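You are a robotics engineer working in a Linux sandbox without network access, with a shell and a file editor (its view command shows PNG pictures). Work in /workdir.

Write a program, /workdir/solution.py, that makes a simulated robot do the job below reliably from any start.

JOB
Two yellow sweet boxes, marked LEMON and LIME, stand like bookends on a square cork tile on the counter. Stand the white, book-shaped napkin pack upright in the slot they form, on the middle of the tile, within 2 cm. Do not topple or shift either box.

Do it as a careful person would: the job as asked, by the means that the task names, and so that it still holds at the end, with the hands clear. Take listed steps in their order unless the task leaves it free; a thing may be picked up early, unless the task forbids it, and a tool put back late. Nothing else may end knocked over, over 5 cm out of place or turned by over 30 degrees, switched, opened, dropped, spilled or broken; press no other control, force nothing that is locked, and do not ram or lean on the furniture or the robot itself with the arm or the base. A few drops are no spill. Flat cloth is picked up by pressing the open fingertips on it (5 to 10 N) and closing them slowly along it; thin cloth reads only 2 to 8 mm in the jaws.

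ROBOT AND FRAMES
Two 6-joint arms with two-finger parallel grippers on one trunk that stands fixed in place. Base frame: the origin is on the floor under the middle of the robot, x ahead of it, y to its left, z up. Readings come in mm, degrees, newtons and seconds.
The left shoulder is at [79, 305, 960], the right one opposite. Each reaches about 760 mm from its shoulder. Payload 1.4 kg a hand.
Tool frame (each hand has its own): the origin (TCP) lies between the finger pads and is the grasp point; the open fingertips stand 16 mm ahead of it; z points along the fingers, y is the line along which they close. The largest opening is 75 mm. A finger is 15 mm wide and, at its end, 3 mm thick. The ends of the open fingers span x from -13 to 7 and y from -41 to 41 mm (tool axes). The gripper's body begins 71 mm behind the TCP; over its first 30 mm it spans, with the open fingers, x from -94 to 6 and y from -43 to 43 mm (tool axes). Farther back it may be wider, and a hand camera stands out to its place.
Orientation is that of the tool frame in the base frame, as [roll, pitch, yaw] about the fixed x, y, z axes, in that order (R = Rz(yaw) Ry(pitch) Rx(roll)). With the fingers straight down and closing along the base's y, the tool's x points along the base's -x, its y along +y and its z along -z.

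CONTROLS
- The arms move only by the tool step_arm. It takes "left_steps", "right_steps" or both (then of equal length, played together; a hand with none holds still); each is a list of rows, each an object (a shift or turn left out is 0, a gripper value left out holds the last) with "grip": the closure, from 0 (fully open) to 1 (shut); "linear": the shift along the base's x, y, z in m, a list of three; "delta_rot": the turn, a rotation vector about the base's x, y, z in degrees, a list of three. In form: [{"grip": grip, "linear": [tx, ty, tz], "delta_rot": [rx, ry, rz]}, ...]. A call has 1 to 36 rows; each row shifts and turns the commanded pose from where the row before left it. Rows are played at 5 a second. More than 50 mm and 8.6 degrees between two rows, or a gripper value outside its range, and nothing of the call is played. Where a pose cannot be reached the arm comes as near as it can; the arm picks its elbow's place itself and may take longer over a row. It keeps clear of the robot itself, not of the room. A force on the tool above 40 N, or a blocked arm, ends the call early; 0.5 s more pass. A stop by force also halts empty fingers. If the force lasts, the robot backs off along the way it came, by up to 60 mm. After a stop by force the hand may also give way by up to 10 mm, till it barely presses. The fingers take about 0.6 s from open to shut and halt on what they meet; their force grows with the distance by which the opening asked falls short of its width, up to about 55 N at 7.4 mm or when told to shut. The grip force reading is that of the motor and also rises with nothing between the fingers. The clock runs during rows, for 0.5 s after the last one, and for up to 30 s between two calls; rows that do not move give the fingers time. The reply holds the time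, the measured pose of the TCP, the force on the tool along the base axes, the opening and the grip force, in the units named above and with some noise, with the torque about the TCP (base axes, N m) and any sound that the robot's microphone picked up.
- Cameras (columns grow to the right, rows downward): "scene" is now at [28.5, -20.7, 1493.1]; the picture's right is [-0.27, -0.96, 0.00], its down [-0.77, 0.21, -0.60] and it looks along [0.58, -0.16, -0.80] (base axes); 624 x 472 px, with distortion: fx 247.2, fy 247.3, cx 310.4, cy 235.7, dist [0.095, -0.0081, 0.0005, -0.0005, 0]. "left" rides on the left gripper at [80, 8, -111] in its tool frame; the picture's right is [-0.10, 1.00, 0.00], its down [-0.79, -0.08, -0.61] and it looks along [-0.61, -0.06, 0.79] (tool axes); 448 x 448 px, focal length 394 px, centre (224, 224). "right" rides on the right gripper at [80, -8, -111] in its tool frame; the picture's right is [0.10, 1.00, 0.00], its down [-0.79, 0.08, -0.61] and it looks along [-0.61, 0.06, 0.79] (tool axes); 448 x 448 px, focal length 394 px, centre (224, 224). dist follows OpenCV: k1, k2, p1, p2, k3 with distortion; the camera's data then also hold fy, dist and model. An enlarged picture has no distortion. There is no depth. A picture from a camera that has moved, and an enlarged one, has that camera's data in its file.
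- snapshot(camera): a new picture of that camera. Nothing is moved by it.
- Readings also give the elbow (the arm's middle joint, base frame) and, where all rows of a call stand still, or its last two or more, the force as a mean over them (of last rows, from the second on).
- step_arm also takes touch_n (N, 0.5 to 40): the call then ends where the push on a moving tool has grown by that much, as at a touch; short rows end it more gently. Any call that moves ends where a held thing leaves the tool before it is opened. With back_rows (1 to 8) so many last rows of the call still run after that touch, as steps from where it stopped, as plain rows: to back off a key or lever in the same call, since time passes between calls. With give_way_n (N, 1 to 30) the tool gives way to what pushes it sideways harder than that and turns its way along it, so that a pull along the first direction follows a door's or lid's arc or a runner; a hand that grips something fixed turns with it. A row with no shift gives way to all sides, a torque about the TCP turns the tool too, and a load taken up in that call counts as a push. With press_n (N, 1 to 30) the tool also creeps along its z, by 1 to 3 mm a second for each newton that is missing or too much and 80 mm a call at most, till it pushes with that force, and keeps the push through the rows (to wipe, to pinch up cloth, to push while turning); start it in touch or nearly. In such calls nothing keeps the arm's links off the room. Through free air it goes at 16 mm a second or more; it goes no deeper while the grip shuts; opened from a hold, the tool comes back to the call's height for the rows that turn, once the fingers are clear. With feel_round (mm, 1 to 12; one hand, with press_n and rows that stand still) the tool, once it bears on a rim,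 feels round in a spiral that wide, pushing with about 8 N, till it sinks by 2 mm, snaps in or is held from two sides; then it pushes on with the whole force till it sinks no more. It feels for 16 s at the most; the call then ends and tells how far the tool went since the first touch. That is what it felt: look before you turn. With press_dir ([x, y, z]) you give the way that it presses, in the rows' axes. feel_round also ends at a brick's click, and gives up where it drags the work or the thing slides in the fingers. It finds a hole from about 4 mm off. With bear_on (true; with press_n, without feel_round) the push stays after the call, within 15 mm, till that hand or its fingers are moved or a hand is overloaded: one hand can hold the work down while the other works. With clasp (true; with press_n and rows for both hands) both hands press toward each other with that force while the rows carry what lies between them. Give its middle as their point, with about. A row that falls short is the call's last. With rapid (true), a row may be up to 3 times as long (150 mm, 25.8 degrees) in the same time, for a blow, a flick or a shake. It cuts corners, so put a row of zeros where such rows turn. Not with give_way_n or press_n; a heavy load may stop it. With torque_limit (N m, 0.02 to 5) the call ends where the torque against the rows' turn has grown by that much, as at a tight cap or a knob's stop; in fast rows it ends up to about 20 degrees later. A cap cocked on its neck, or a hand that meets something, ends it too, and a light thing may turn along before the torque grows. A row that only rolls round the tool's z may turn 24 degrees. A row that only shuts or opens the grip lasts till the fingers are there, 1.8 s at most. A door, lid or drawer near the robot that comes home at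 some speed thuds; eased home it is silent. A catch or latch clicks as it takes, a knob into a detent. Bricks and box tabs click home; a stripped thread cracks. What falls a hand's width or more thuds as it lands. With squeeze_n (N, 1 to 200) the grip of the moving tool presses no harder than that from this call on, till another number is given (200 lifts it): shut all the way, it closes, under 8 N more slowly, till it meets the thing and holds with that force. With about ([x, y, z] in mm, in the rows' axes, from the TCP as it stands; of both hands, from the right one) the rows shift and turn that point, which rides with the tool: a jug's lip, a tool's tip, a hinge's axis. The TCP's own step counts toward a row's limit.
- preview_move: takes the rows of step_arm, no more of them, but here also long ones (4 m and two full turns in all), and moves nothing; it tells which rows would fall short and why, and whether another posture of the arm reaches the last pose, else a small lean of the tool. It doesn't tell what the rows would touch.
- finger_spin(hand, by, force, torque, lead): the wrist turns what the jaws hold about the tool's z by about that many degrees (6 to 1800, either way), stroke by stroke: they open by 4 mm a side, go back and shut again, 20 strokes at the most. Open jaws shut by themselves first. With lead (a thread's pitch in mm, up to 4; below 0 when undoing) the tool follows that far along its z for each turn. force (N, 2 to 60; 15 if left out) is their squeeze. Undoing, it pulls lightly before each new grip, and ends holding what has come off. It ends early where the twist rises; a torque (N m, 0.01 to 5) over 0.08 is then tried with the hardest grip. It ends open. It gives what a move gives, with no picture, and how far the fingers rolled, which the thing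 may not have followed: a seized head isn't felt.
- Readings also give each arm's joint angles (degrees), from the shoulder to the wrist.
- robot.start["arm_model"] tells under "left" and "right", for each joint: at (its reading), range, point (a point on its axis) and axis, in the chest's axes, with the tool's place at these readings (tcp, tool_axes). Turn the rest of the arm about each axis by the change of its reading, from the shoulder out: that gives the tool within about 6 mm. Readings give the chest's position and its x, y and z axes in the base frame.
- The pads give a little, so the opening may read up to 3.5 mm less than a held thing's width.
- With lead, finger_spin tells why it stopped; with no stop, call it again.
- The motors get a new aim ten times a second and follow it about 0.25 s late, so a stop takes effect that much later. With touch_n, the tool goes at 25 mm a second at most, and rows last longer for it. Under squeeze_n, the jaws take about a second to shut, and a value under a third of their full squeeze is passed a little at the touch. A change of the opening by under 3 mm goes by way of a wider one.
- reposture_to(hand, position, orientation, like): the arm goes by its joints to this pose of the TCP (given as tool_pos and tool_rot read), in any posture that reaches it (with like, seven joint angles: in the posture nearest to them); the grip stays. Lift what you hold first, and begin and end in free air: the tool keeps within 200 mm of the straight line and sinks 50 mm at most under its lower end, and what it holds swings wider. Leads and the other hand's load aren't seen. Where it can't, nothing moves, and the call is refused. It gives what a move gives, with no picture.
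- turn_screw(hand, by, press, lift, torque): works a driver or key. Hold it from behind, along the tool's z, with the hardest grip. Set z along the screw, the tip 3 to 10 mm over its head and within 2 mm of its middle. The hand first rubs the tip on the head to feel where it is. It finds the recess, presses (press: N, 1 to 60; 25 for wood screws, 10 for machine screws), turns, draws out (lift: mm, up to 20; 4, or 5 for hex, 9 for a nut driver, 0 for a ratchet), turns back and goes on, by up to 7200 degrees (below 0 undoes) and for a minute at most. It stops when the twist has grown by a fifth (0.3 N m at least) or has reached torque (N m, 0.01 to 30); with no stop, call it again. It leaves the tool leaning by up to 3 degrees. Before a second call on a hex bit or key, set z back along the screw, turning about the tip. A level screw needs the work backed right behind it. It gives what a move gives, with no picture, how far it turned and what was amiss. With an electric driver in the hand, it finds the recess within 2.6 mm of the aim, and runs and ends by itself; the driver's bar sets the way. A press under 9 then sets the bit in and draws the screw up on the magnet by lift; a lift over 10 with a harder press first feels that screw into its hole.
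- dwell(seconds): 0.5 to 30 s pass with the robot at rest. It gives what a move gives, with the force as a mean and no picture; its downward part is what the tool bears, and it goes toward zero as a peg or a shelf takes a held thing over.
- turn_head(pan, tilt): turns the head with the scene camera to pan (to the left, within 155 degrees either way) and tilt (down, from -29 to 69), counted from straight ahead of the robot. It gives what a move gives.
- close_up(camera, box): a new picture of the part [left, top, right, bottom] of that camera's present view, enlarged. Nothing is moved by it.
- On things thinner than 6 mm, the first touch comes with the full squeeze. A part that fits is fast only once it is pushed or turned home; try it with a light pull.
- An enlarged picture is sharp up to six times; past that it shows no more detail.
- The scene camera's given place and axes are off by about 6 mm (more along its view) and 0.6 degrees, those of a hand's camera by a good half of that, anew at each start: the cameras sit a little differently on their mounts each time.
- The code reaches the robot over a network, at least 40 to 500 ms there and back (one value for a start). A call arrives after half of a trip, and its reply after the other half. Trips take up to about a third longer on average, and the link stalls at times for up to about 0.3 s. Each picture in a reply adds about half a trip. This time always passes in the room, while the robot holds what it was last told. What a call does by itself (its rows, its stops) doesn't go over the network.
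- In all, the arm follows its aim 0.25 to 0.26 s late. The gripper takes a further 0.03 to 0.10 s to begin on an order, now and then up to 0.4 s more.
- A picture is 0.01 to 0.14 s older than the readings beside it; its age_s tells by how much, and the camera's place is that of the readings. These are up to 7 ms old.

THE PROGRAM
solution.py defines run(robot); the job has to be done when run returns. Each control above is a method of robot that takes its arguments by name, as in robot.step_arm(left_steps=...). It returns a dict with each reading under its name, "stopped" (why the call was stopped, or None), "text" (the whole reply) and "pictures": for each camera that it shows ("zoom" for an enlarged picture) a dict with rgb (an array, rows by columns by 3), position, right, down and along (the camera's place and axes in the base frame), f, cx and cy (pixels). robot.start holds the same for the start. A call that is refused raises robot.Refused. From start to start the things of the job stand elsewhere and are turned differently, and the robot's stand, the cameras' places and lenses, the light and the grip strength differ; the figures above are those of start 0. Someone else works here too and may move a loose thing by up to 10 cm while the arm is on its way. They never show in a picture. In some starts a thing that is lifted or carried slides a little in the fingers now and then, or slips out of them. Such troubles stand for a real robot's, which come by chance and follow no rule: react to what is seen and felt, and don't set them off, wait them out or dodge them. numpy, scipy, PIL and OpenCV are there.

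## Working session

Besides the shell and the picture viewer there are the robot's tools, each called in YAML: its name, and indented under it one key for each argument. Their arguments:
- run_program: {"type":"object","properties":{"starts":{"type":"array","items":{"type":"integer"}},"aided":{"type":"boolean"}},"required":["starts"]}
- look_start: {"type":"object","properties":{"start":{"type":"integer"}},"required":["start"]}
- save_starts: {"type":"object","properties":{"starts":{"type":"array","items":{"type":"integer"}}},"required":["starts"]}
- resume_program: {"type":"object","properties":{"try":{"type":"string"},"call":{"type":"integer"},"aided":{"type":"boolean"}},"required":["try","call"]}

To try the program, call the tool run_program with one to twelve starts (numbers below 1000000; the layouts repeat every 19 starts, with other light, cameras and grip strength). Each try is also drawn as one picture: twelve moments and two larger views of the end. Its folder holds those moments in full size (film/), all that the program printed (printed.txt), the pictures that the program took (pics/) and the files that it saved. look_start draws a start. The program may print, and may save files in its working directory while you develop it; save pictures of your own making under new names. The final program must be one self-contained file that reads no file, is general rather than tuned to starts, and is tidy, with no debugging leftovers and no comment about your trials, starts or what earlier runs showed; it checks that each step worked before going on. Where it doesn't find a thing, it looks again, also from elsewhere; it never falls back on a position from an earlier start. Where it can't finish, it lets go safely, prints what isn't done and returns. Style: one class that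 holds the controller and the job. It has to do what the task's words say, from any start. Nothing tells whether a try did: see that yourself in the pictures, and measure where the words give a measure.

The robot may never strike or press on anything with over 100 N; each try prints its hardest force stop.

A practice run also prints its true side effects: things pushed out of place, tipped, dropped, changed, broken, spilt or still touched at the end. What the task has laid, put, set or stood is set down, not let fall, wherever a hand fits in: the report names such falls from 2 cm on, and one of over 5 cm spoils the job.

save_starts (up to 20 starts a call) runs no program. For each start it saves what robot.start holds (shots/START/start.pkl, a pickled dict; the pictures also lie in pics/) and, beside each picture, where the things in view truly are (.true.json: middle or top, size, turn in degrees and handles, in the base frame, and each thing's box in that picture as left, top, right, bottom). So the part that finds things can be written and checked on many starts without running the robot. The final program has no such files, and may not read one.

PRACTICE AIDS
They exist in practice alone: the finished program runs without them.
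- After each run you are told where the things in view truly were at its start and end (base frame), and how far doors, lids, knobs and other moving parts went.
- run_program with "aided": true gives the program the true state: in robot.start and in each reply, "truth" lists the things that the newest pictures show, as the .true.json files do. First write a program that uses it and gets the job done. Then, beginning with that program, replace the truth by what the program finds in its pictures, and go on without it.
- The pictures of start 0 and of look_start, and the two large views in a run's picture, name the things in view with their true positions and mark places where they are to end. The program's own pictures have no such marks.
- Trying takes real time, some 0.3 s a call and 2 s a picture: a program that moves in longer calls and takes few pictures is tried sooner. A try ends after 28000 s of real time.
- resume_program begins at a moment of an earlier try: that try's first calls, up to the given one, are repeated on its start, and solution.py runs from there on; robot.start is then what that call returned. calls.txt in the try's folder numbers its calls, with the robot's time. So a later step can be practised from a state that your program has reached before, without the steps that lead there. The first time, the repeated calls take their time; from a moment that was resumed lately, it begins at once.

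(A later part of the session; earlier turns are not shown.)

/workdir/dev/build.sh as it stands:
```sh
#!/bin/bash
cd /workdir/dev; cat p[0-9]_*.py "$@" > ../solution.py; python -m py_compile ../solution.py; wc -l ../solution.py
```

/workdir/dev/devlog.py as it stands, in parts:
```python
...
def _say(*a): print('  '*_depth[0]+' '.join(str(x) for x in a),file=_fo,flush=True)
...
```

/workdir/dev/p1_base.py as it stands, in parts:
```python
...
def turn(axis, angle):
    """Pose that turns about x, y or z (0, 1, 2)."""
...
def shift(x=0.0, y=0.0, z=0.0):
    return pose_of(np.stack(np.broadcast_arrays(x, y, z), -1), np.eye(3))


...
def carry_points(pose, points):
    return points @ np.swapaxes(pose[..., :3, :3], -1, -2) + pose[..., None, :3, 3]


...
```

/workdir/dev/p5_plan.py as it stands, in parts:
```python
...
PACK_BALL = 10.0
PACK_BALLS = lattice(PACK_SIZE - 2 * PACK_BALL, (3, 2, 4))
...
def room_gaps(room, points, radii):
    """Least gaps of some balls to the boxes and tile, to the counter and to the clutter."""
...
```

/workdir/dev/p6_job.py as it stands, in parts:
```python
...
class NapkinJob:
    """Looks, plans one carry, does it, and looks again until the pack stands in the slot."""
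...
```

run_program:
  starts: [210,211,212,213,214,215,216,217,218]

```text
start 210: the program ran to its end; ended at 172 s after 105 calls; force stops 0; side effects: none; picture: runs/014_start210/film.png
truly, at the start (base frame, mm): napkin pack middle [521.0, 122.0, 983.0], turned -180.0 degrees; cork tile magnet middle [413.0, -195.0, 922.0], turned -118.0 degrees; sweet box middle [451.0, -142.0, 965.0], turned 152.0 degrees; sweet box middle [385.0, -248.0, 965.0], turned 152.0 degrees; three key middle [402.0, -448.0, 1030.0], slid to -0.0 (shut 0.0, open 2.0); one minute key middle [403.0, -448.0, 1050.0], slid to -0.0 (shut 0.0, open 2.0); melt key middle [403.0, -448.0, 1064.0], slid to -0.0 (shut 0.0, open 2.0); veg key middle [403.0, -448.0, 1078.0], slid to -0.0 (shut 0.0, open 2.0); start key middle [402.0, -448.0, 985.0], slid to -0.0 (shut 0.0, open 2.0); pizza key middle [403.0, -448.0, 1092.0], slid to -0.0 (shut 0.0, open 2.0); thirty second key middle [424.0, -448.0, 1050.0], slid to -0.0 (shut 0.0, open 2.0); soften key middle [424.0, -448.0, 1064.0], slid to -0.0 (shut 0.0, open 2.0); plate key middle [424.0, -448.0, 1078.0], slid to -0.0 (shut 0.0, open 2.0); potato key middle [424.0, -448.0, 1092.0], slid to -0.0 (shut 0.0, open 2.0); door release button middle [424.0, -446.0, 956.0], slid to -0.0 (shut 0.0, open 5.0); ten second key middle [445.0, -448.0, 1050.0], slid to -0.0 (shut 0.0, open 2.0)
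truly, at the end (base frame, mm): napkin pack middle [409.0, -194.0, 999.0], turned 152.0 degrees; cork tile magnet middle [413.0, -195.0, 922.0], turned -118.0 degrees; sweet box middle [451.0, -142.0, 965.0], turned 152.0 degrees; sweet box middle [385.0, -248.0, 965.0], turned 152.0 degrees; one minute key middle [403.0, -448.0, 1050.0], slid to -0.0 (shut 0.0, open 2.0); three key middle [402.0, -448.0, 1030.0], slid to -0.0 (shut 0.0, open 2.0); melt key middle [403.0, -448.0, 1064.0], slid to -0.0 (shut 0.0, open 2.0); six key middle [402.0, -448.0, 1016.0], slid to -0.0 (shut 0.0, open 2.0); veg key middle [403.0, -448.0, 1078.0], slid to -0.0 (shut 0.0, open 2.0); pizza key middle [403.0, -448.0, 1092.0], slid to -0.0 (shut 0.0, open 2.0); nine key middle [402.0, -448.0, 1000.0], slid to -0.0 (shut 0.0, open 2.0); start key middle [402.0, -448.0, 985.0], slid to -0.0 (shut 0.0, open 2.0); thirty second key middle [424.0, -448.0, 1050.0], slid to -0.0 (shut 0.0, open 2.0); two key middle [424.0, -448.0, 1030.0], slid to -0.0 (shut 0.0, open 2.0); soften key middle [424.0, -448.0, 1064.0], slid to -0.0 (shut 0.0, open 2.0); five key middle [423.0, -448.0, 1016.0], slid to -0.0 (shut 0.0, open 2.0)
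truly, parts that move: three key slides from 0 (shut) to 2 (open) mm: -0 at the start, -0 to -0 on the way, -0 at the end; one minute key slides from 0 (shut) to 2 (open) mm: -0 at the start, -0 to -0 on the way, -0 at the end; melt key slides from 0 (shut) to 2 (open) mm: -0 at the start, -0 to -0 on the way, -0 at the end; veg key slides from 0 (shut) to 2 (open) mm: -0 at the start, -0 to -0 on the way, -0 at the end; start key slides from 0 (shut) to 2 (open) mm: -0 at the start, -0 to -0 on the way, -0 at the end; pizza key slides from 0 (shut) to 2 (open) mm: -0 at the start, -0 to -0 on the way, -0 at the end; thirty second key slides from 0 (shut) to 2 (open) mm: -0 at the start, -0 to -0 on the way, -0 at the end; soften key slides from 0 (shut) to 2 (open) mm: -0 at the start, -0 to -0 on the way, -0 at the end
Looking again: the pack has slid too far in the fingers.
Done: the pack stands 3 mm from the middle of the tile.

start 211: the program ran to its end; ended at 131 s after 84 calls; force stops 0; side effects: none; picture: runs/014_start211/film.png
truly, at the start (base frame, mm): napkin pack middle [527.0, 189.0, 983.0], turned -180.0 degrees; cork tile magnet middle [451.0, -189.0, 922.0], turned -98.0 degrees; sweet box middle [469.0, -126.0, 965.0], turned 172.0 degrees; sweet box middle [442.0, -248.0, 965.0], turned 172.0 degrees; one minute key middle [453.0, -398.0, 1050.0], slid to -0.0 (shut 0.0, open 2.0); melt key middle [453.0, -398.0, 1064.0], slid to -0.0 (shut 0.0, open 2.0); veg key middle [453.0, -398.0, 1078.0], slid to -0.0 (shut 0.0, open 2.0); start key middle [452.0, -398.0, 985.0], slid to -0.0 (shut 0.0, open 2.0); pizza key middle [453.0, -398.0, 1092.0], slid to -0.0 (shut 0.0, open 2.0); thirty second key middle [474.0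, -398.0, 1050.0], slid to -0.0 (shut 0.0, open 2.0); soften key middle [474.0, -398.0, 1064.0], slid to -0.0 (shut 0.0, open 2.0); plate key middle [474.0, -398.0, 1078.0], slid to -0.0 (shut 0.0, open 2.0); potato key middle [474.0, -398.0, 1092.0], slid to -0.0 (shut 0.0, open 2.0); door release button middle [474.0, -396.0, 956.0], slid to -0.0 (shut 0.0, open 5.0); ten second key middle [495.0, -398.0, 1050.0], slid to -0.0 (shut 0.0, open 2.0); reheat key middle [495.0, -398.0, 1064.0], slid to -0.0 (shut 0.0, open 2.0)
truly, at the end (base frame, mm): napkin pack middle [452.0, -186.0, 999.0], turned 172.0 degrees; cork tile magnet middle [451.0, -189.0, 922.0], turned -98.0 degrees; sweet box middle [469.0, -126.0, 965.0], turned 172.0 degrees; sweet box middle [442.0, -248.0, 965.0], turned 172.0 degrees; one minute key middle [453.0, -398.0, 1050.0], slid to -0.0 (shut 0.0, open 2.0); melt key middle [453.0, -398.0, 1064.0], slid to -0.0 (shut 0.0, open 2.0); three key middle [452.0, -398.0, 1030.0], slid to -0.0 (shut 0.0, open 2.0); veg key middle [453.0, -398.0, 1078.0], slid to -0.0 (shut 0.0, open 2.0); six key middle [452.0, -398.0, 1016.0], slid to -0.0 (shut 0.0, open 2.0); pizza key middle [453.0, -398.0, 1092.0], slid to -0.0 (shut 0.0, open 2.0); nine key middle [452.0, -398.0, 1000.0], slid to -0.0 (shut 0.0, open 2.0); start key middle [452.0, -398.0, 985.0], slid to -0.0 (shut 0.0, open 2.0); thirty second key middle [474.0, -398.0, 1050.0], slid to -0.0 (shut 0.0, open 2.0); soften key middle [474.0, -398.0, 1064.0], slid to -0.0 (shut 0.0, open 2.0); two key middle [474.0, -398.0, 1030.0], slid to -0.0 (shut 0.0, open 2.0); plate key middle [474.0, -398.0, 1078.0], slid to -0.0 (shut 0.0, open 2.0)
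truly, parts that move: one minute key slides from 0 (shut) to 2 (open) mm: -0 at the start, -0 to -0 on the way, -0 at the end; melt key slides from 0 (shut) to 2 (open) mm: -0 at the start, -0 to -0 on the way, -0 at the end; veg key slides from 0 (shut) to 2 (open) mm: -0 at the start, -0 to -0 on the way, -0 at the end; start key slides from 0 (shut) to 2 (open) mm: -0 at the start, -0 to -0 on the way, -0 at the end; pizza key slides from 0 (shut) to 2 (open) mm: -0 at the start, -0 to -0 on the way, -0 at the end; thirty second key slides from 0 (shut) to 2 (open) mm: -0 at the start, -0 to -0 on the way, -0 at the end; soften key slides from 0 (shut) to 2 (open) mm: -0 at the start, -0 to -0 on the way, -0 at the end; plate key slides from 0 (shut) to 2 (open) mm: -0 at the start, -0 to -0 on the way, -0 at the end
Done: the pack stands 3 mm from the middle of the tile.

start 212: the program ran to its end; ended at 133 s after 83 calls; force stops 0; side effects: none; picture: runs/014_start212/film.png
truly, at the start (base frame, mm): napkin pack middle [506.0, 115.0, 983.0], turned -180.0 degrees; cork tile magnet middle [501.0, -273.0, 922.0], turned -27.0 degrees; sweet box middle [447.0, -236.0, 965.0], turned -117.0 degrees; sweet box middle [554.0, -300.0, 965.0], turned -117.0 degrees; three key middle [402.0, -498.0, 1030.0], slid to -0.0 (shut 0.0, open 2.0); one minute key middle [403.0, -498.0, 1050.0], slid to -0.0 (shut 0.0, open 2.0); melt key middle [403.0, -498.0, 1064.0], slid to -0.0 (shut 0.0, open 2.0); veg key middle [403.0, -498.0, 1078.0], slid to -0.0 (shut 0.0, open 2.0); start key middle [402.0, -498.0, 985.0], slid to -0.0 (shut 0.0, open 2.0); pizza key middle [403.0, -498.0, 1092.0], slid to -0.0 (shut 0.0, open 2.0); two key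 middle [424.0, -498.0, 1030.0], slid to -0.0 (shut 0.0, open 2.0); five key middle [423.0, -498.0, 1016.0], slid to -0.0 (shut 0.0, open 2.0); thirty second key middle [424.0, -498.0, 1050.0], slid to -0.0 (shut 0.0, open 2.0); soften key middle [424.0, -498.0, 1064.0], slid to -0.0 (shut 0.0, open 2.0); plate key middle [424.0, -498.0, 1078.0], slid to -0.0 (shut 0.0, open 2.0); potato key middle [424.0, -498.0, 1092.0], slid to -0.0 (shut 0.0, open 2.0)
truly, at the end (base frame, mm): napkin pack middle [499.0, -275.0, 999.0], turned -123.0 degrees; cork tile magnet middle [501.0, -273.0, 922.0], turned -27.0 degrees; sweet box middle [447.0, -236.0, 965.0], turned -117.0 degrees; sweet box middle [555.0, -300.0, 965.0], turned -117.0 degrees; one minute key middle [403.0, -498.0, 1050.0], slid to -0.0 (shut 0.0, open 2.0); three key middle [402.0, -498.0, 1030.0], slid to -0.0 (shut 0.0, open 2.0); melt key middle [403.0, -498.0, 1064.0], slid to -0.0 (shut 0.0, open 2.0); six key middle [402.0, -498.0, 1016.0], slid to -0.0 (shut 0.0, open 2.0); veg key middle [403.0, -498.0, 1078.0], slid to -0.0 (shut 0.0, open 2.0); nine key middle [402.0, -498.0, 1000.0], slid to -0.0 (shut 0.0, open 2.0); pizza key middle [403.0, -498.0, 1092.0], slid to -0.0 (shut 0.0, open 2.0); start key middle [402.0, -498.0, 985.0], slid to -0.0 (shut 0.0, open 2.0); thirty second key middle [424.0, -498.0, 1050.0], slid to -0.0 (shut 0.0, open 2.0); two key middle [424.0, -498.0, 1030.0], slid to -0.0 (shut 0.0, open 2.0); soften key middle [424.0, -498.0, 1064.0], slid to -0.0 (shut 0.0, open 2.0); five key middle [423.0, -498.0, 1016.0], slid to -0.0 (shut 0.0, open 2.0)
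truly, parts that move: three key slides from 0 (shut) to 2 (open) mm: -0 at the start, -0 to -0 on the way, -0 at the end; one minute key slides from 0 (shut) to 2 (open) mm: -0 at the start, -0 to -0 on the way, -0 at the end; melt key slides from 0 (shut) to 2 (open) mm: -0 at the start, -0 to -0 on the way, -0 at the end; veg key slides from 0 (shut) to 2 (open) mm: -0 at the start, -0 to -0 on the way, -0 at the end; start key slides from 0 (shut) to 2 (open) mm: -0 at the start, -0 to -0 on the way, -0 at the end; pizza key slides from 0 (shut) to 2 (open) mm: -0 at the start, -0 to -0 on the way, -0 at the end; two key slides from 0 (shut) to 2 (open) mm: -0 at the start, -0 to -0 on the way, -0 at the end; five key slides from 0 (shut) to 2 (open) mm: -0 at the start, -0 to -0 on the way, -0 at the end
Done: the pack stands 3 mm from the middle of the tile.

start 213: the program ran to its end; ended at 102 s after 72 calls; force stops 0; side effects: none; picture: runs/014_start213/film.png
truly, at the start (base frame, mm): napkin pack middle [512.0, 26.0, 983.0], turned -180.0 degrees; cork tile magnet middle [624.0, -196.0, 922.0], turned 131.0 degrees; sweet box middle [660.0, -251.0, 965.0], turned 41.0 degrees; sweet box middle [585.0, -150.0, 965.0], turned 41.0 degrees; melt key middle [453.0, -448.0, 1064.0], slid to -0.0 (shut 0.0, open 2.0); thirty second key middle [474.0, -448.0, 1050.0], slid to -0.0 (shut 0.0, open 2.0); veg key middle [453.0, -448.0, 1078.0], slid to -0.0 (shut 0.0, open 2.0); soften key middle [474.0, -448.0, 1064.0], slid to -0.0 (shut 0.0, open 2.0); ten second key middle [495.0, -448.0, 1050.0], slid to -0.0 (shut 0.0, open 2.0); pizza key middle [453.0, -448.0, 1092.0], slid to -0.0 (shut 0.0, open 2.0); plate key middle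 [474.0, -448.0, 1078.0], slid to -0.0 (shut 0.0, open 2.0); reheat key middle [495.0, -448.0, 1064.0], slid to -0.0 (shut 0.0, open 2.0); potato key middle [474.0, -448.0, 1092.0], slid to -0.0 (shut 0.0, open 2.0); drink key middle [495.0, -448.0, 1078.0], slid to -0.0 (shut 0.0, open 2.0); popcorn key middle [495.0, -448.0, 1092.0], slid to -0.0 (shut 0.0, open 2.0); corner cupboard door middle [404.0, -497.0, 512.0], turned to 0.0 degrees (shut 0.0, open 108.0)
truly, at the end (base frame, mm): napkin pack middle [626.0, -201.0, 999.0], turned -140.0 degrees; cork tile magnet middle [624.0, -196.0, 922.0], turned 131.0 degrees; sweet box middle [660.0, -251.0, 965.0], turned 41.0 degrees; sweet box middle [585.0, -150.0, 965.0], turned 41.0 degrees; three key middle [452.0, -448.0, 1030.0], slid to -0.0 (shut 0.0, open 2.0); one minute key middle [453.0, -448.0, 1050.0], slid to -0.0 (shut 0.0, open 2.0); six key middle [452.0, -448.0, 1016.0], slid to -0.0 (shut 0.0, open 2.0); melt key middle [453.0, -448.0, 1064.0], slid to -0.0 (shut 0.0, open 2.0); veg key middle [453.0, -448.0, 1078.0], slid to -0.0 (shut 0.0, open 2.0); nine key middle [452.0, -448.0, 1000.0], slid to -0.0 (shut 0.0, open 2.0); pizza key middle [453.0, -448.0, 1092.0], slid to -0.0 (shut 0.0, open 2.0); start key middle [452.0, -448.0, 985.0], slid to -0.0 (shut 0.0, open 2.0); two key middle [474.0, -448.0, 1030.0], slid to -0.0 (shut 0.0, open 2.0); thirty second key middle [474.0, -448.0, 1050.0], slid to -0.0 (shut 0.0, open 2.0); five key middle [473.0, -448.0, 1016.0], slid to -0.0 (shut 0.0, open 2.0); soften key middle [474.0, -448.0, 1064.0], slid to -0.0 (shut 0.0, open 2.0)
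truly, parts that move: melt key slides from 0 (shut) to 2 (open) mm: -0 at the start, -0 to -0 on the way, -0 at the end; thirty second key slides from 0 (shut) to 2 (open) mm: -0 at the start, -0 to -0 on the way, -0 at the end; veg key slides from 0 (shut) to 2 (open) mm: -0 at the start, -0 to -0 on the way, -0 at the end; soften key slides from 0 (shut) to 2 (open) mm: -0 at the start, -0 to -0 on the way, -0 at the end; ten second key slides from 0 (shut) to 2 (open) mm: -0 at the start, -0 to -0 on the way, -0 at the end; pizza key slides from 0 (shut) to 2 (open) mm: -0 at the start, -0 to -0 on the way, -0 at the end; plate key slides from 0 (shut) to 2 (open) mm: -0 at the start, -0 to -0 on the way, -0 at the end; reheat key slides from 0 (shut) to 2 (open) mm: -0 at the start, -0 to -0 on the way, -0 at the end
Looking again: the pack has slid too far in the fingers.
Done: the pack stands 7 mm from the middle of the tile.

start 214: the program ran to its end; ended at 60 s after 46 calls; force stops 0; side effects: none; picture: runs/014_start214/film.png
truly, at the start (base frame, mm): napkin pack middle [458.0, 7.0, 983.0], turned -180.0 degrees; cork tile magnet middle [443.0, -137.0, 922.0], turned 152.0 degrees; sweet box middle [496.0, -175.0, 965.0], turned 62.0 degrees; sweet box middle [390.0, -109.0, 965.0], turned 62.0 degrees; one minute key middle [453.0, -498.0, 1050.0], slid to -0.0 (shut 0.0, open 2.0); melt key middle [453.0, -498.0, 1064.0], slid to -0.0 (shut 0.0, open 2.0); thirty second key middle [474.0, -498.0, 1050.0], slid to -0.0 (shut 0.0, open 2.0); veg key middle [453.0, -498.0, 1078.0], slid to -0.0 (shut 0.0, open 2.0); soften key middle [474.0, -498.0, 1064.0], slid to -0.0 (shut 0.0, open 2.0); ten second key middle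 [495.0, -498.0, 1050.0], slid to -0.0 (shut 0.0, open 2.0); pizza key middle [453.0, -498.0, 1092.0], slid to -0.0 (shut 0.0, open 2.0); plate key middle [474.0, -498.0, 1078.0], slid to -0.0 (shut 0.0, open 2.0); reheat key middle [495.0, -498.0, 1064.0], slid to -0.0 (shut 0.0, open 2.0); potato key middle [474.0, -498.0, 1092.0], slid to -0.0 (shut 0.0, open 2.0); drink key middle [495.0, -498.0, 1078.0], slid to -0.0 (shut 0.0, open 2.0); popcorn key middle [495.0, -498.0, 1092.0], slid to -0.0 (shut 0.0, open 2.0)
truly, at the end (base frame, mm): napkin pack middle [446.0, -137.0, 999.0], turned -118.0 degrees; cork tile magnet middle [443.0, -137.0, 922.0], turned 152.0 degrees; sweet box middle [497.0, -175.0, 965.0], turned 62.0 degrees; sweet box middle [390.0, -109.0, 965.0], turned 62.0 degrees; one minute key middle [453.0, -498.0, 1050.0], slid to -0.0 (shut 0.0, open 2.0); three key middle [452.0, -498.0, 1030.0], slid to -0.0 (shut 0.0, open 2.0); melt key middle [453.0, -498.0, 1064.0], slid to -0.0 (shut 0.0, open 2.0); six key middle [452.0, -498.0, 1016.0], slid to -0.0 (shut 0.0, open 2.0); veg key middle [453.0, -498.0, 1078.0], slid to -0.0 (shut 0.0, open 2.0); nine key middle [452.0, -498.0, 1000.0], slid to -0.0 (shut 0.0, open 2.0); pizza key middle [453.0, -498.0, 1092.0], slid to -0.0 (shut 0.0, open 2.0); start key middle [452.0, -498.0, 985.0], slid to -0.0 (shut 0.0, open 2.0); thirty second key middle [474.0, -498.0, 1050.0], slid to -0.0 (shut 0.0, open 2.0); two key middle [474.0, -498.0, 1030.0], slid to -0.0 (shut 0.0, open 2.0); soften key middle [474.0, -498.0, 1064.0], slid to -0.0 (shut 0.0, open 2.0); five key middle [473.0, -498.0, 1016.0], slid to -0.0 (shut 0.0, open 2.0)
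truly, parts that move: one minute key slides from 0 (shut) to 2 (open) mm: -0 at the start, -0 to -0 on the way, -0 at the end; melt key slides from 0 (shut) to 2 (open) mm: -0 at the start, -0 to -0 on the way, -0 at the end; thirty second key slides from 0 (shut) to 2 (open) mm: -0 at the start, -0 to -0 on the way, -0 at the end; veg key slides from 0 (shut) to 2 (open) mm: -0 at the start, -0 to -0 on the way, -0 at the end; soften key slides from 0 (shut) to 2 (open) mm: -0 at the start, -0 to -0 on the way, -0 at the end; ten second key slides from 0 (shut) to 2 (open) mm: -0 at the start, -0 to -0 on the way, -0 at the end; pizza key slides from 0 (shut) to 2 (open) mm: -0 at the start, -0 to -0 on the way, -0 at the end; plate key slides from 0 (shut) to 2 (open) mm: -0 at the start, -0 to -0 on the way, -0 at the end
Done: the pack stands 4 mm from the middle of the tile.

start 215: the program ran to its end; ended at 140 s after 84 calls; force stops 0; side effects: none; picture: runs/014_start215/film.png
truly, at the start (base frame, mm): napkin pack middle [534.0, 263.0, 983.0], turned -180.0 degrees; cork tile magnet middle [563.0, -84.0, 922.0], turned 140.0 degrees; sweet box middle [607.0, -133.0, 965.0], turned 50.0 degrees; sweet box middle [517.0, -45.0, 965.0], turned 50.0 degrees; three key middle [452.0, -398.0, 1030.0], slid to -0.0 (shut 0.0, open 2.0); six key middle [452.0, -398.0, 1016.0], slid to -0.0 (shut 0.0, open 2.0); one minute key middle [453.0, -398.0, 1050.0], slid to -0.0 (shut 0.0, open 2.0); melt key middle [453.0, -398.0, 1064.0], slid to -0.0 (shut 0.0, open 2.0); nine key middle [452.0, -398.0, 1000.0], slid to -0.0 (shut 0.0, open 2.0); veg key middle [453.0, -398.0, 1078.0], slid to -0.0 (shut 0.0, open 2.0); start key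 middle [452.0, -398.0, 985.0], slid to -0.0 (shut 0.0, open 2.0); pizza key middle [453.0, -398.0, 1092.0], slid to -0.0 (shut 0.0, open 2.0); two key middle [474.0, -398.0, 1030.0], slid to -0.0 (shut 0.0, open 2.0); five key middle [473.0, -398.0, 1016.0], slid to -0.0 (shut 0.0, open 2.0); thirty second key middle [474.0, -398.0, 1050.0], slid to -0.0 (shut 0.0, open 2.0); soften key middle [474.0, -398.0, 1064.0], slid to -0.0 (shut 0.0, open 2.0)
truly, at the end (base frame, mm): napkin pack middle [567.0, -87.0, 999.0], turned -132.0 degrees; cork tile magnet middle [563.0, -84.0, 922.0], turned 140.0 degrees; sweet box middle [607.0, -133.0, 965.0], turned 50.0 degrees; sweet box middle [517.0, -45.0, 965.0], turned 50.0 degrees; three key middle [452.0, -398.0, 1030.0], slid to -0.0 (shut 0.0, open 2.0); one minute key middle [453.0, -398.0, 1050.0], slid to -0.0 (shut 0.0, open 2.0); six key middle [452.0, -398.0, 1016.0], slid to -0.0 (shut 0.0, open 2.0); melt key middle [453.0, -398.0, 1064.0], slid to -0.0 (shut 0.0, open 2.0); nine key middle [452.0, -398.0, 1000.0], slid to -0.0 (shut 0.0, open 2.0); veg key middle [453.0, -398.0, 1078.0], slid to -0.0 (shut 0.0, open 2.0); start key middle [452.0, -398.0, 985.0], slid to -0.0 (shut 0.0, open 2.0); pizza key middle [453.0, -398.0, 1092.0], slid to -0.0 (shut 0.0, open 2.0); two key middle [474.0, -398.0, 1030.0], slid to -0.0 (shut 0.0, open 2.0); thirty second key middle [474.0, -398.0, 1050.0], slid to -0.0 (shut 0.0, open 2.0); five key middle [473.0, -398.0, 1016.0], slid to -0.0 (shut 0.0, open 2.0); soften key middle [474.0, -398.0, 1064.0], slid to -0.0 (shut 0.0, open 2.0)
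truly, parts that move: three key slides from 0 (shut) to 2 (open) mm: -0 at the start, -0 to -0 on the way, -0 at the end; six key slides from 0 (shut) to 2 (open) mm: -0 at the start, -0 to -0 on the way, -0 at the end; one minute key slides from 0 (shut) to 2 (open) mm: -0 at the start, -0 to -0 on the way, -0 at the end; melt key slides from 0 (shut) to 2 (open) mm: -0 at the start, -0 to -0 on the way, -0 at the end; nine key slides from 0 (shut) to 2 (open) mm: -0 at the start, -0 to -0 on the way, -0 at the end; veg key slides from 0 (shut) to 2 (open) mm: -0 at the start, -0 to -0 on the way, -0 at the end; start key slides from 0 (shut) to 2 (open) mm: -0 at the start, -0 to -0 on the way, -0 at the end; pizza key slides from 0 (shut) to 2 (open) mm: -0 at the start, -0 to -0 on the way, -0 at the end
Done: the pack stands 7 mm from the middle of the tile.

start 216: the program ran to its end; ended at 178 s after 100 calls; force stops 0; side effects: none; picture: runs/014_start216/film.png
truly, at the start (base frame, mm): napkin pack middle [531.0, 301.0, 983.0], turned -180.0 degrees; cork tile magnet middle [480.0, -93.0, 922.0], turned 118.0 degrees; sweet box middle [503.0, -155.0, 965.0], turned 28.0 degrees; sweet box middle [452.0, -40.0, 965.0], turned 28.0 degrees; door release button middle [474.0, -446.0, 956.0], slid to -0.0 (shut 0.0, open 5.0); seven key middle [494.0, -448.0, 1000.0], slid to -0.0 (shut 0.0, open 2.0); melt key middle [453.0, -448.0, 1064.0], slid to -0.0 (shut 0.0, open 2.0); four key middle [495.0, -448.0, 1016.0], slid to -0.0 (shut 0.0, open 2.0); thirty second key middle [474.0, -448.0, 1050.0], slid to -0.0 (shut 0.0, open 2.0); one key middle [495.0, -448.0, 1030.0], slid to -0.0 (shut 0.0, open 2.0); veg key middle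 [453.0, -448.0, 1078.0], slid to -0.0 (shut 0.0, open 2.0); soften key middle [474.0, -448.0, 1064.0], slid to -0.0 (shut 0.0, open 2.0); ten second key middle [495.0, -448.0, 1050.0], slid to -0.0 (shut 0.0, open 2.0); pizza key middle [453.0, -448.0, 1092.0], slid to -0.0 (shut 0.0, open 2.0); plate key middle [474.0, -448.0, 1078.0], slid to -0.0 (shut 0.0, open 2.0); reheat key middle [495.0, -448.0, 1064.0], slid to -0.0 (shut 0.0, open 2.0)
truly, at the end (base frame, mm): napkin pack middle [477.0, -93.0, 999.0], turned -152.0 degrees; cork tile magnet middle [480.0, -93.0, 922.0], turned 118.0 degrees; sweet box middle [503.0, -155.0, 965.0], turned 28.0 degrees; sweet box middle [452.0, -40.0, 965.0], turned 28.0 degrees; one minute key middle [453.0, -448.0, 1050.0], slid to -0.0 (shut 0.0, open 2.0); three key middle [452.0, -448.0, 1030.0], slid to -0.0 (shut 0.0, open 2.0); melt key middle [453.0, -448.0, 1064.0], slid to -0.0 (shut 0.0, open 2.0); six key middle [452.0, -448.0, 1016.0], slid to -0.0 (shut 0.0, open 2.0); veg key middle [453.0, -448.0, 1078.0], slid to -0.0 (shut 0.0, open 2.0); nine key middle [452.0, -448.0, 1000.0], slid to -0.0 (shut 0.0, open 2.0); pizza key middle [453.0, -448.0, 1092.0], slid to -0.0 (shut 0.0, open 2.0); start key middle [452.0, -448.0, 985.0], slid to -0.0 (shut 0.0, open 2.0); thirty second key middle [474.0, -448.0, 1050.0], slid to -0.0 (shut 0.0, open 2.0); two key middle [474.0, -448.0, 1030.0], slid to -0.0 (shut 0.0, open 2.0); soften key middle [474.0, -448.0, 1064.0], slid to -0.0 (shut 0.0, open 2.0); five key middle [473.0, -448.0, 1016.0], slid to -0.0 (shut 0.0, open 2.0)
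truly, parts that move: door release button slides from 0 (shut) to 5 (open) mm: -0 at the start, -0 to -0 on the way, -0 at the end; seven key slides from 0 (shut) to 2 (open) mm: -0 at the start, -0 to -0 on the way, -0 at the end; melt key slides from 0 (shut) to 2 (open) mm: -0 at the start, -0 to -0 on the way, -0 at the end; four key slides from 0 (shut) to 2 (open) mm: -0 at the start, -0 to -0 on the way, -0 at the end; thirty second key slides from 0 (shut) to 2 (open) mm: -0 at the start, -0 to -0 on the way, -0 at the end; one key slides from 0 (shut) to 2 (open) mm: -0 at the start, -0 to -0 on the way, -0 at the end; veg key slides from 0 (shut) to 2 (open) mm: -0 at the start, -0 to -0 on the way, -0 at the end; soften key slides from 0 (shut) to 2 (open) mm: -0 at the start, -0 to -0 on the way, -0 at the end
Looking again: the pack has slid too far in the fingers.
Done: the pack stands 2 mm from the middle of the tile.

start 217: the program ran to its end; ended at 73 s after 47 calls; force stops 0; side effects: none; picture: runs/014_start217/film.png
truly, at the start (base frame, mm): napkin pack middle [593.0, 106.0, 983.0], turned -180.0 degrees; cork tile magnet middle [653.0, -49.0, 922.0], turned -145.0 degrees; sweet box middle [711.0, -19.0, 965.0], turned 125.0 degrees; sweet box middle [604.0, -84.0, 965.0], turned 125.0 degrees; one minute key middle [453.0, -348.0, 1050.0], slid to -0.0 (shut 0.0, open 2.0); melt key middle [453.0, -348.0, 1064.0], slid to -0.0 (shut 0.0, open 2.0); veg key middle [453.0, -348.0, 1078.0], slid to -0.0 (shut 0.0, open 2.0); start key middle [452.0, -348.0, 985.0], slid to -0.0 (shut 0.0, open 2.0); pizza key middle [453.0, -348.0, 1092.0], slid to -0.0 (shut 0.0, open 2.0); thirty second key middle [474.0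, -348.0, 1050.0], slid to -0.0 (shut 0.0, open 2.0); soften key middle [474.0, -348.0, 1064.0], slid to -0.0 (shut 0.0, open 2.0); plate key middle [474.0, -348.0, 1078.0], slid to -0.0 (shut 0.0, open 2.0); potato key middle [474.0, -348.0, 1092.0], slid to -0.0 (shut 0.0, open 2.0); door release button middle [474.0, -346.0, 956.0], slid to -0.0 (shut 0.0, open 5.0); reheat key middle [495.0, -348.0, 1064.0], slid to -0.0 (shut 0.0, open 2.0); drink key middle [495.0, -348.0, 1078.0], slid to -0.0 (shut 0.0, open 2.0)
truly, at the end (base frame, mm): napkin pack middle [659.0, -58.0, 999.0], turned 126.0 degrees; cork tile magnet middle [653.0, -49.0, 922.0], turned -145.0 degrees; sweet box middle [711.0, -19.0, 965.0], turned 125.0 degrees; sweet box middle [604.0, -84.0, 965.0], turned 125.0 degrees; one minute key middle [453.0, -348.0, 1050.0], slid to -0.0 (shut 0.0, open 2.0); three key middle [452.0, -348.0, 1030.0], slid to -0.0 (shut 0.0, open 2.0); melt key middle [453.0, -348.0, 1064.0], slid to -0.0 (shut 0.0, open 2.0); six key middle [452.0, -348.0, 1016.0], slid to -0.0 (shut 0.0, open 2.0); veg key middle [453.0, -348.0, 1078.0], slid to -0.0 (shut 0.0, open 2.0); nine key middle [452.0, -348.0, 1000.0], slid to -0.0 (shut 0.0, open 2.0); pizza key middle [453.0, -348.0, 1092.0], slid to -0.0 (shut 0.0, open 2.0); start key middle [452.0, -348.0, 985.0], slid to -0.0 (shut 0.0, open 2.0); thirty second key middle [474.0, -348.0, 1050.0], slid to -0.0 (shut 0.0, open 2.0); soften key middle [474.0, -348.0, 1064.0], slid to -0.0 (shut 0.0, open 2.0); plate key middle [474.0, -348.0, 1078.0], slid to -0.0 (shut 0.0, open 2.0); potato key middle [474.0, -348.0, 1092.0], slid to -0.0 (shut 0.0, open 2.0)
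truly, parts that move: one minute key slides from 0 (shut) to 2 (open) mm: -0 at the start, -0 to -0 on the way, -0 at the end; melt key slides from 0 (shut) to 2 (open) mm: -0 at the start, -0 to -0 on the way, -0 at the end; veg key slides from 0 (shut) to 2 (open) mm: -0 at the start, -0 to -0 on the way, -0 at the end; start key slides from 0 (shut) to 2 (open) mm: -0 at the start, -0 to -0 on the way, -0 at the end; pizza key slides from 0 (shut) to 2 (open) mm: -0 at the start, -0 to -0 on the way, -0 at the end; thirty second key slides from 0 (shut) to 2 (open) mm: -0 at the start, -0 to -0 on the way, -0 at the end; soften key slides from 0 (shut) to 2 (open) mm: -0 at the start, -0 to -0 on the way, -0 at the end; plate key slides from 0 (shut) to 2 (open) mm: -0 at the start, -0 to -0 on the way, -0 at the end
Done: the pack stands 12 mm from the middle of the tile.

start 218: the program ran to its end; ended at 124 s after 78 calls; force stops 0; side effects: none; picture: runs/014_start218/film.png
truly, at the start (base frame, mm): napkin pack middle [517.0, 112.0, 983.0], turned -180.0 degrees; cork tile magnet middle [572.0, -164.0, 922.0], turned 141.0 degrees; sweet box middle [617.0, -211.0, 965.0], turned 51.0 degrees; sweet box middle [525.0, -127.0, 965.0], turned 51.0 degrees; door release button middle [574.0, -346.0, 956.0], slid to -0.0 (shut 0.0, open 5.0); top kitchen chest drawer middle [694.0, 204.0, 784.0], slid to 0.0 (shut 0.0, open 455.0); second kitchen chest drawer middle [694.0, 204.0, 640.0], slid to 0.0 (shut 0.0, open 455.0); corner cupboard door middle [504.0, -397.0, 512.0], turned to 0.0 degrees (shut 0.0, open 108.0)
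truly, at the end (base frame, mm): napkin pack middle [574.0, -160.0, 999.0], turned -129.0 degrees; cork tile magnet middle [572.0, -164.0, 922.0], turned 141.0 degrees; sweet box middle [618.0, -211.0, 965.0], turned 51.0 degrees; sweet box middle [525.0, -127.0, 965.0], turned 51.0 degrees; three key middle [552.0, -348.0, 1030.0], slid to -0.0 (shut 0.0, open 2.0); six key middle [552.0, -348.0, 1016.0], slid to -0.0 (shut 0.0, open 2.0); one minute key middle [553.0, -348.0, 1050.0], slid to -0.0 (shut 0.0, open 2.0); nine key middle [552.0, -348.0, 1000.0], slid to -0.0 (shut 0.0, open 2.0); melt key middle [553.0, -348.0, 1064.0], slid to -0.0 (shut 0.0, open 2.0); start key middle [552.0, -348.0, 985.0], slid to -0.0 (shut 0.0, open 2.0); veg key middle [553.0, -348.0, 1078.0], slid to -0.0 (shut 0.0, open 2.0); pizza key middle [553.0, -348.0, 1092.0], slid to -0.0 (shut 0.0, open 2.0); two key middle [574.0, -348.0, 1030.0], slid to -0.0 (shut 0.0, open 2.0); five key middle [573.0, -348.0, 1016.0], slid to -0.0 (shut 0.0, open 2.0); thirty second key middle [574.0, -348.0, 1050.0], slid to -0.0 (shut 0.0, open 2.0); eight key middle [573.0, -348.0, 1000.0], slid to -0.0 (shut 0.0, open 2.0)
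truly, parts that move: door release button slides from 0 (shut) to 5 (open) mm: -0 at the start, -0 to -0 on the way, -0 at the end; top kitchen chest drawer slides from 0 (shut) to 455 (open) mm: 0 at the start, 0 to 0 on the way, 0 at the end; second kitchen chest drawer slides from 0 (shut) to 455 (open) mm: 0 at the start, 0 to 0 on the way, 0 at the end; corner cupboard door turns from 0 (shut) to 108 (open) degrees: 0 at the start, 0 to 0 on the way, 0 at the end; three key slides from 0 (shut) to 2 (open) mm: -0 at the start, -0 to -0 on the way, -0 at the end; one minute key slides from 0 (shut) to 2 (open) mm: -0 at the start, -0 to -0 on the way, -0 at the end; six key slides from 0 (shut) to 2 (open) mm: -0 at the start, -0 to -0 on the way, -0 at the end; melt key slides from 0 (shut) to 2 (open) mm: -0 at the start, -0 to -0 on the way, -0 at the end
Looking again: the pack has slid too far in the fingers.
Done: the pack stands 4 mm from the middle of the tile.
```

```bash
cd /workdir/dev; cat > inject.py <<'E'


# ---- DEV ONLY: stale belief of the pack, as if it had been moved after the first look
_sv=NapkinJob.survey
def _survey(s):
    _sv(s)
    if getattr(s,'_done',False): return
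    s._done=True
    rng=np.random.default_rng(int(abs(s.robot.start['left_tool_pos'][0]*1000+s.robot.start['right_tool_pos'][1]*10)))
    while True:
        a,d=rng.uniform(0,2*np.pi),rng.uniform(25,100)
        fake=shift(d*np.cos(a),d*np.sin(a))@s.pack@turn(2,rng.uniform(-20,20))
        g=room_gaps(s.room,carry_points(fake,PACK_BALLS),PACK_BALL)
        if g[::2].min()>30 and fake[0,3]>s.room.edge+60: break
    _say('INJECT true-fake',(s.pack-fake)[:2,3]); print('stale by',(s.pack-fake)[:2,3].round()); s.pack=fake
NapkinJob.survey=_survey
E
./build.sh devlog.py inject.py
```

```text
1184 ../solution.py
```

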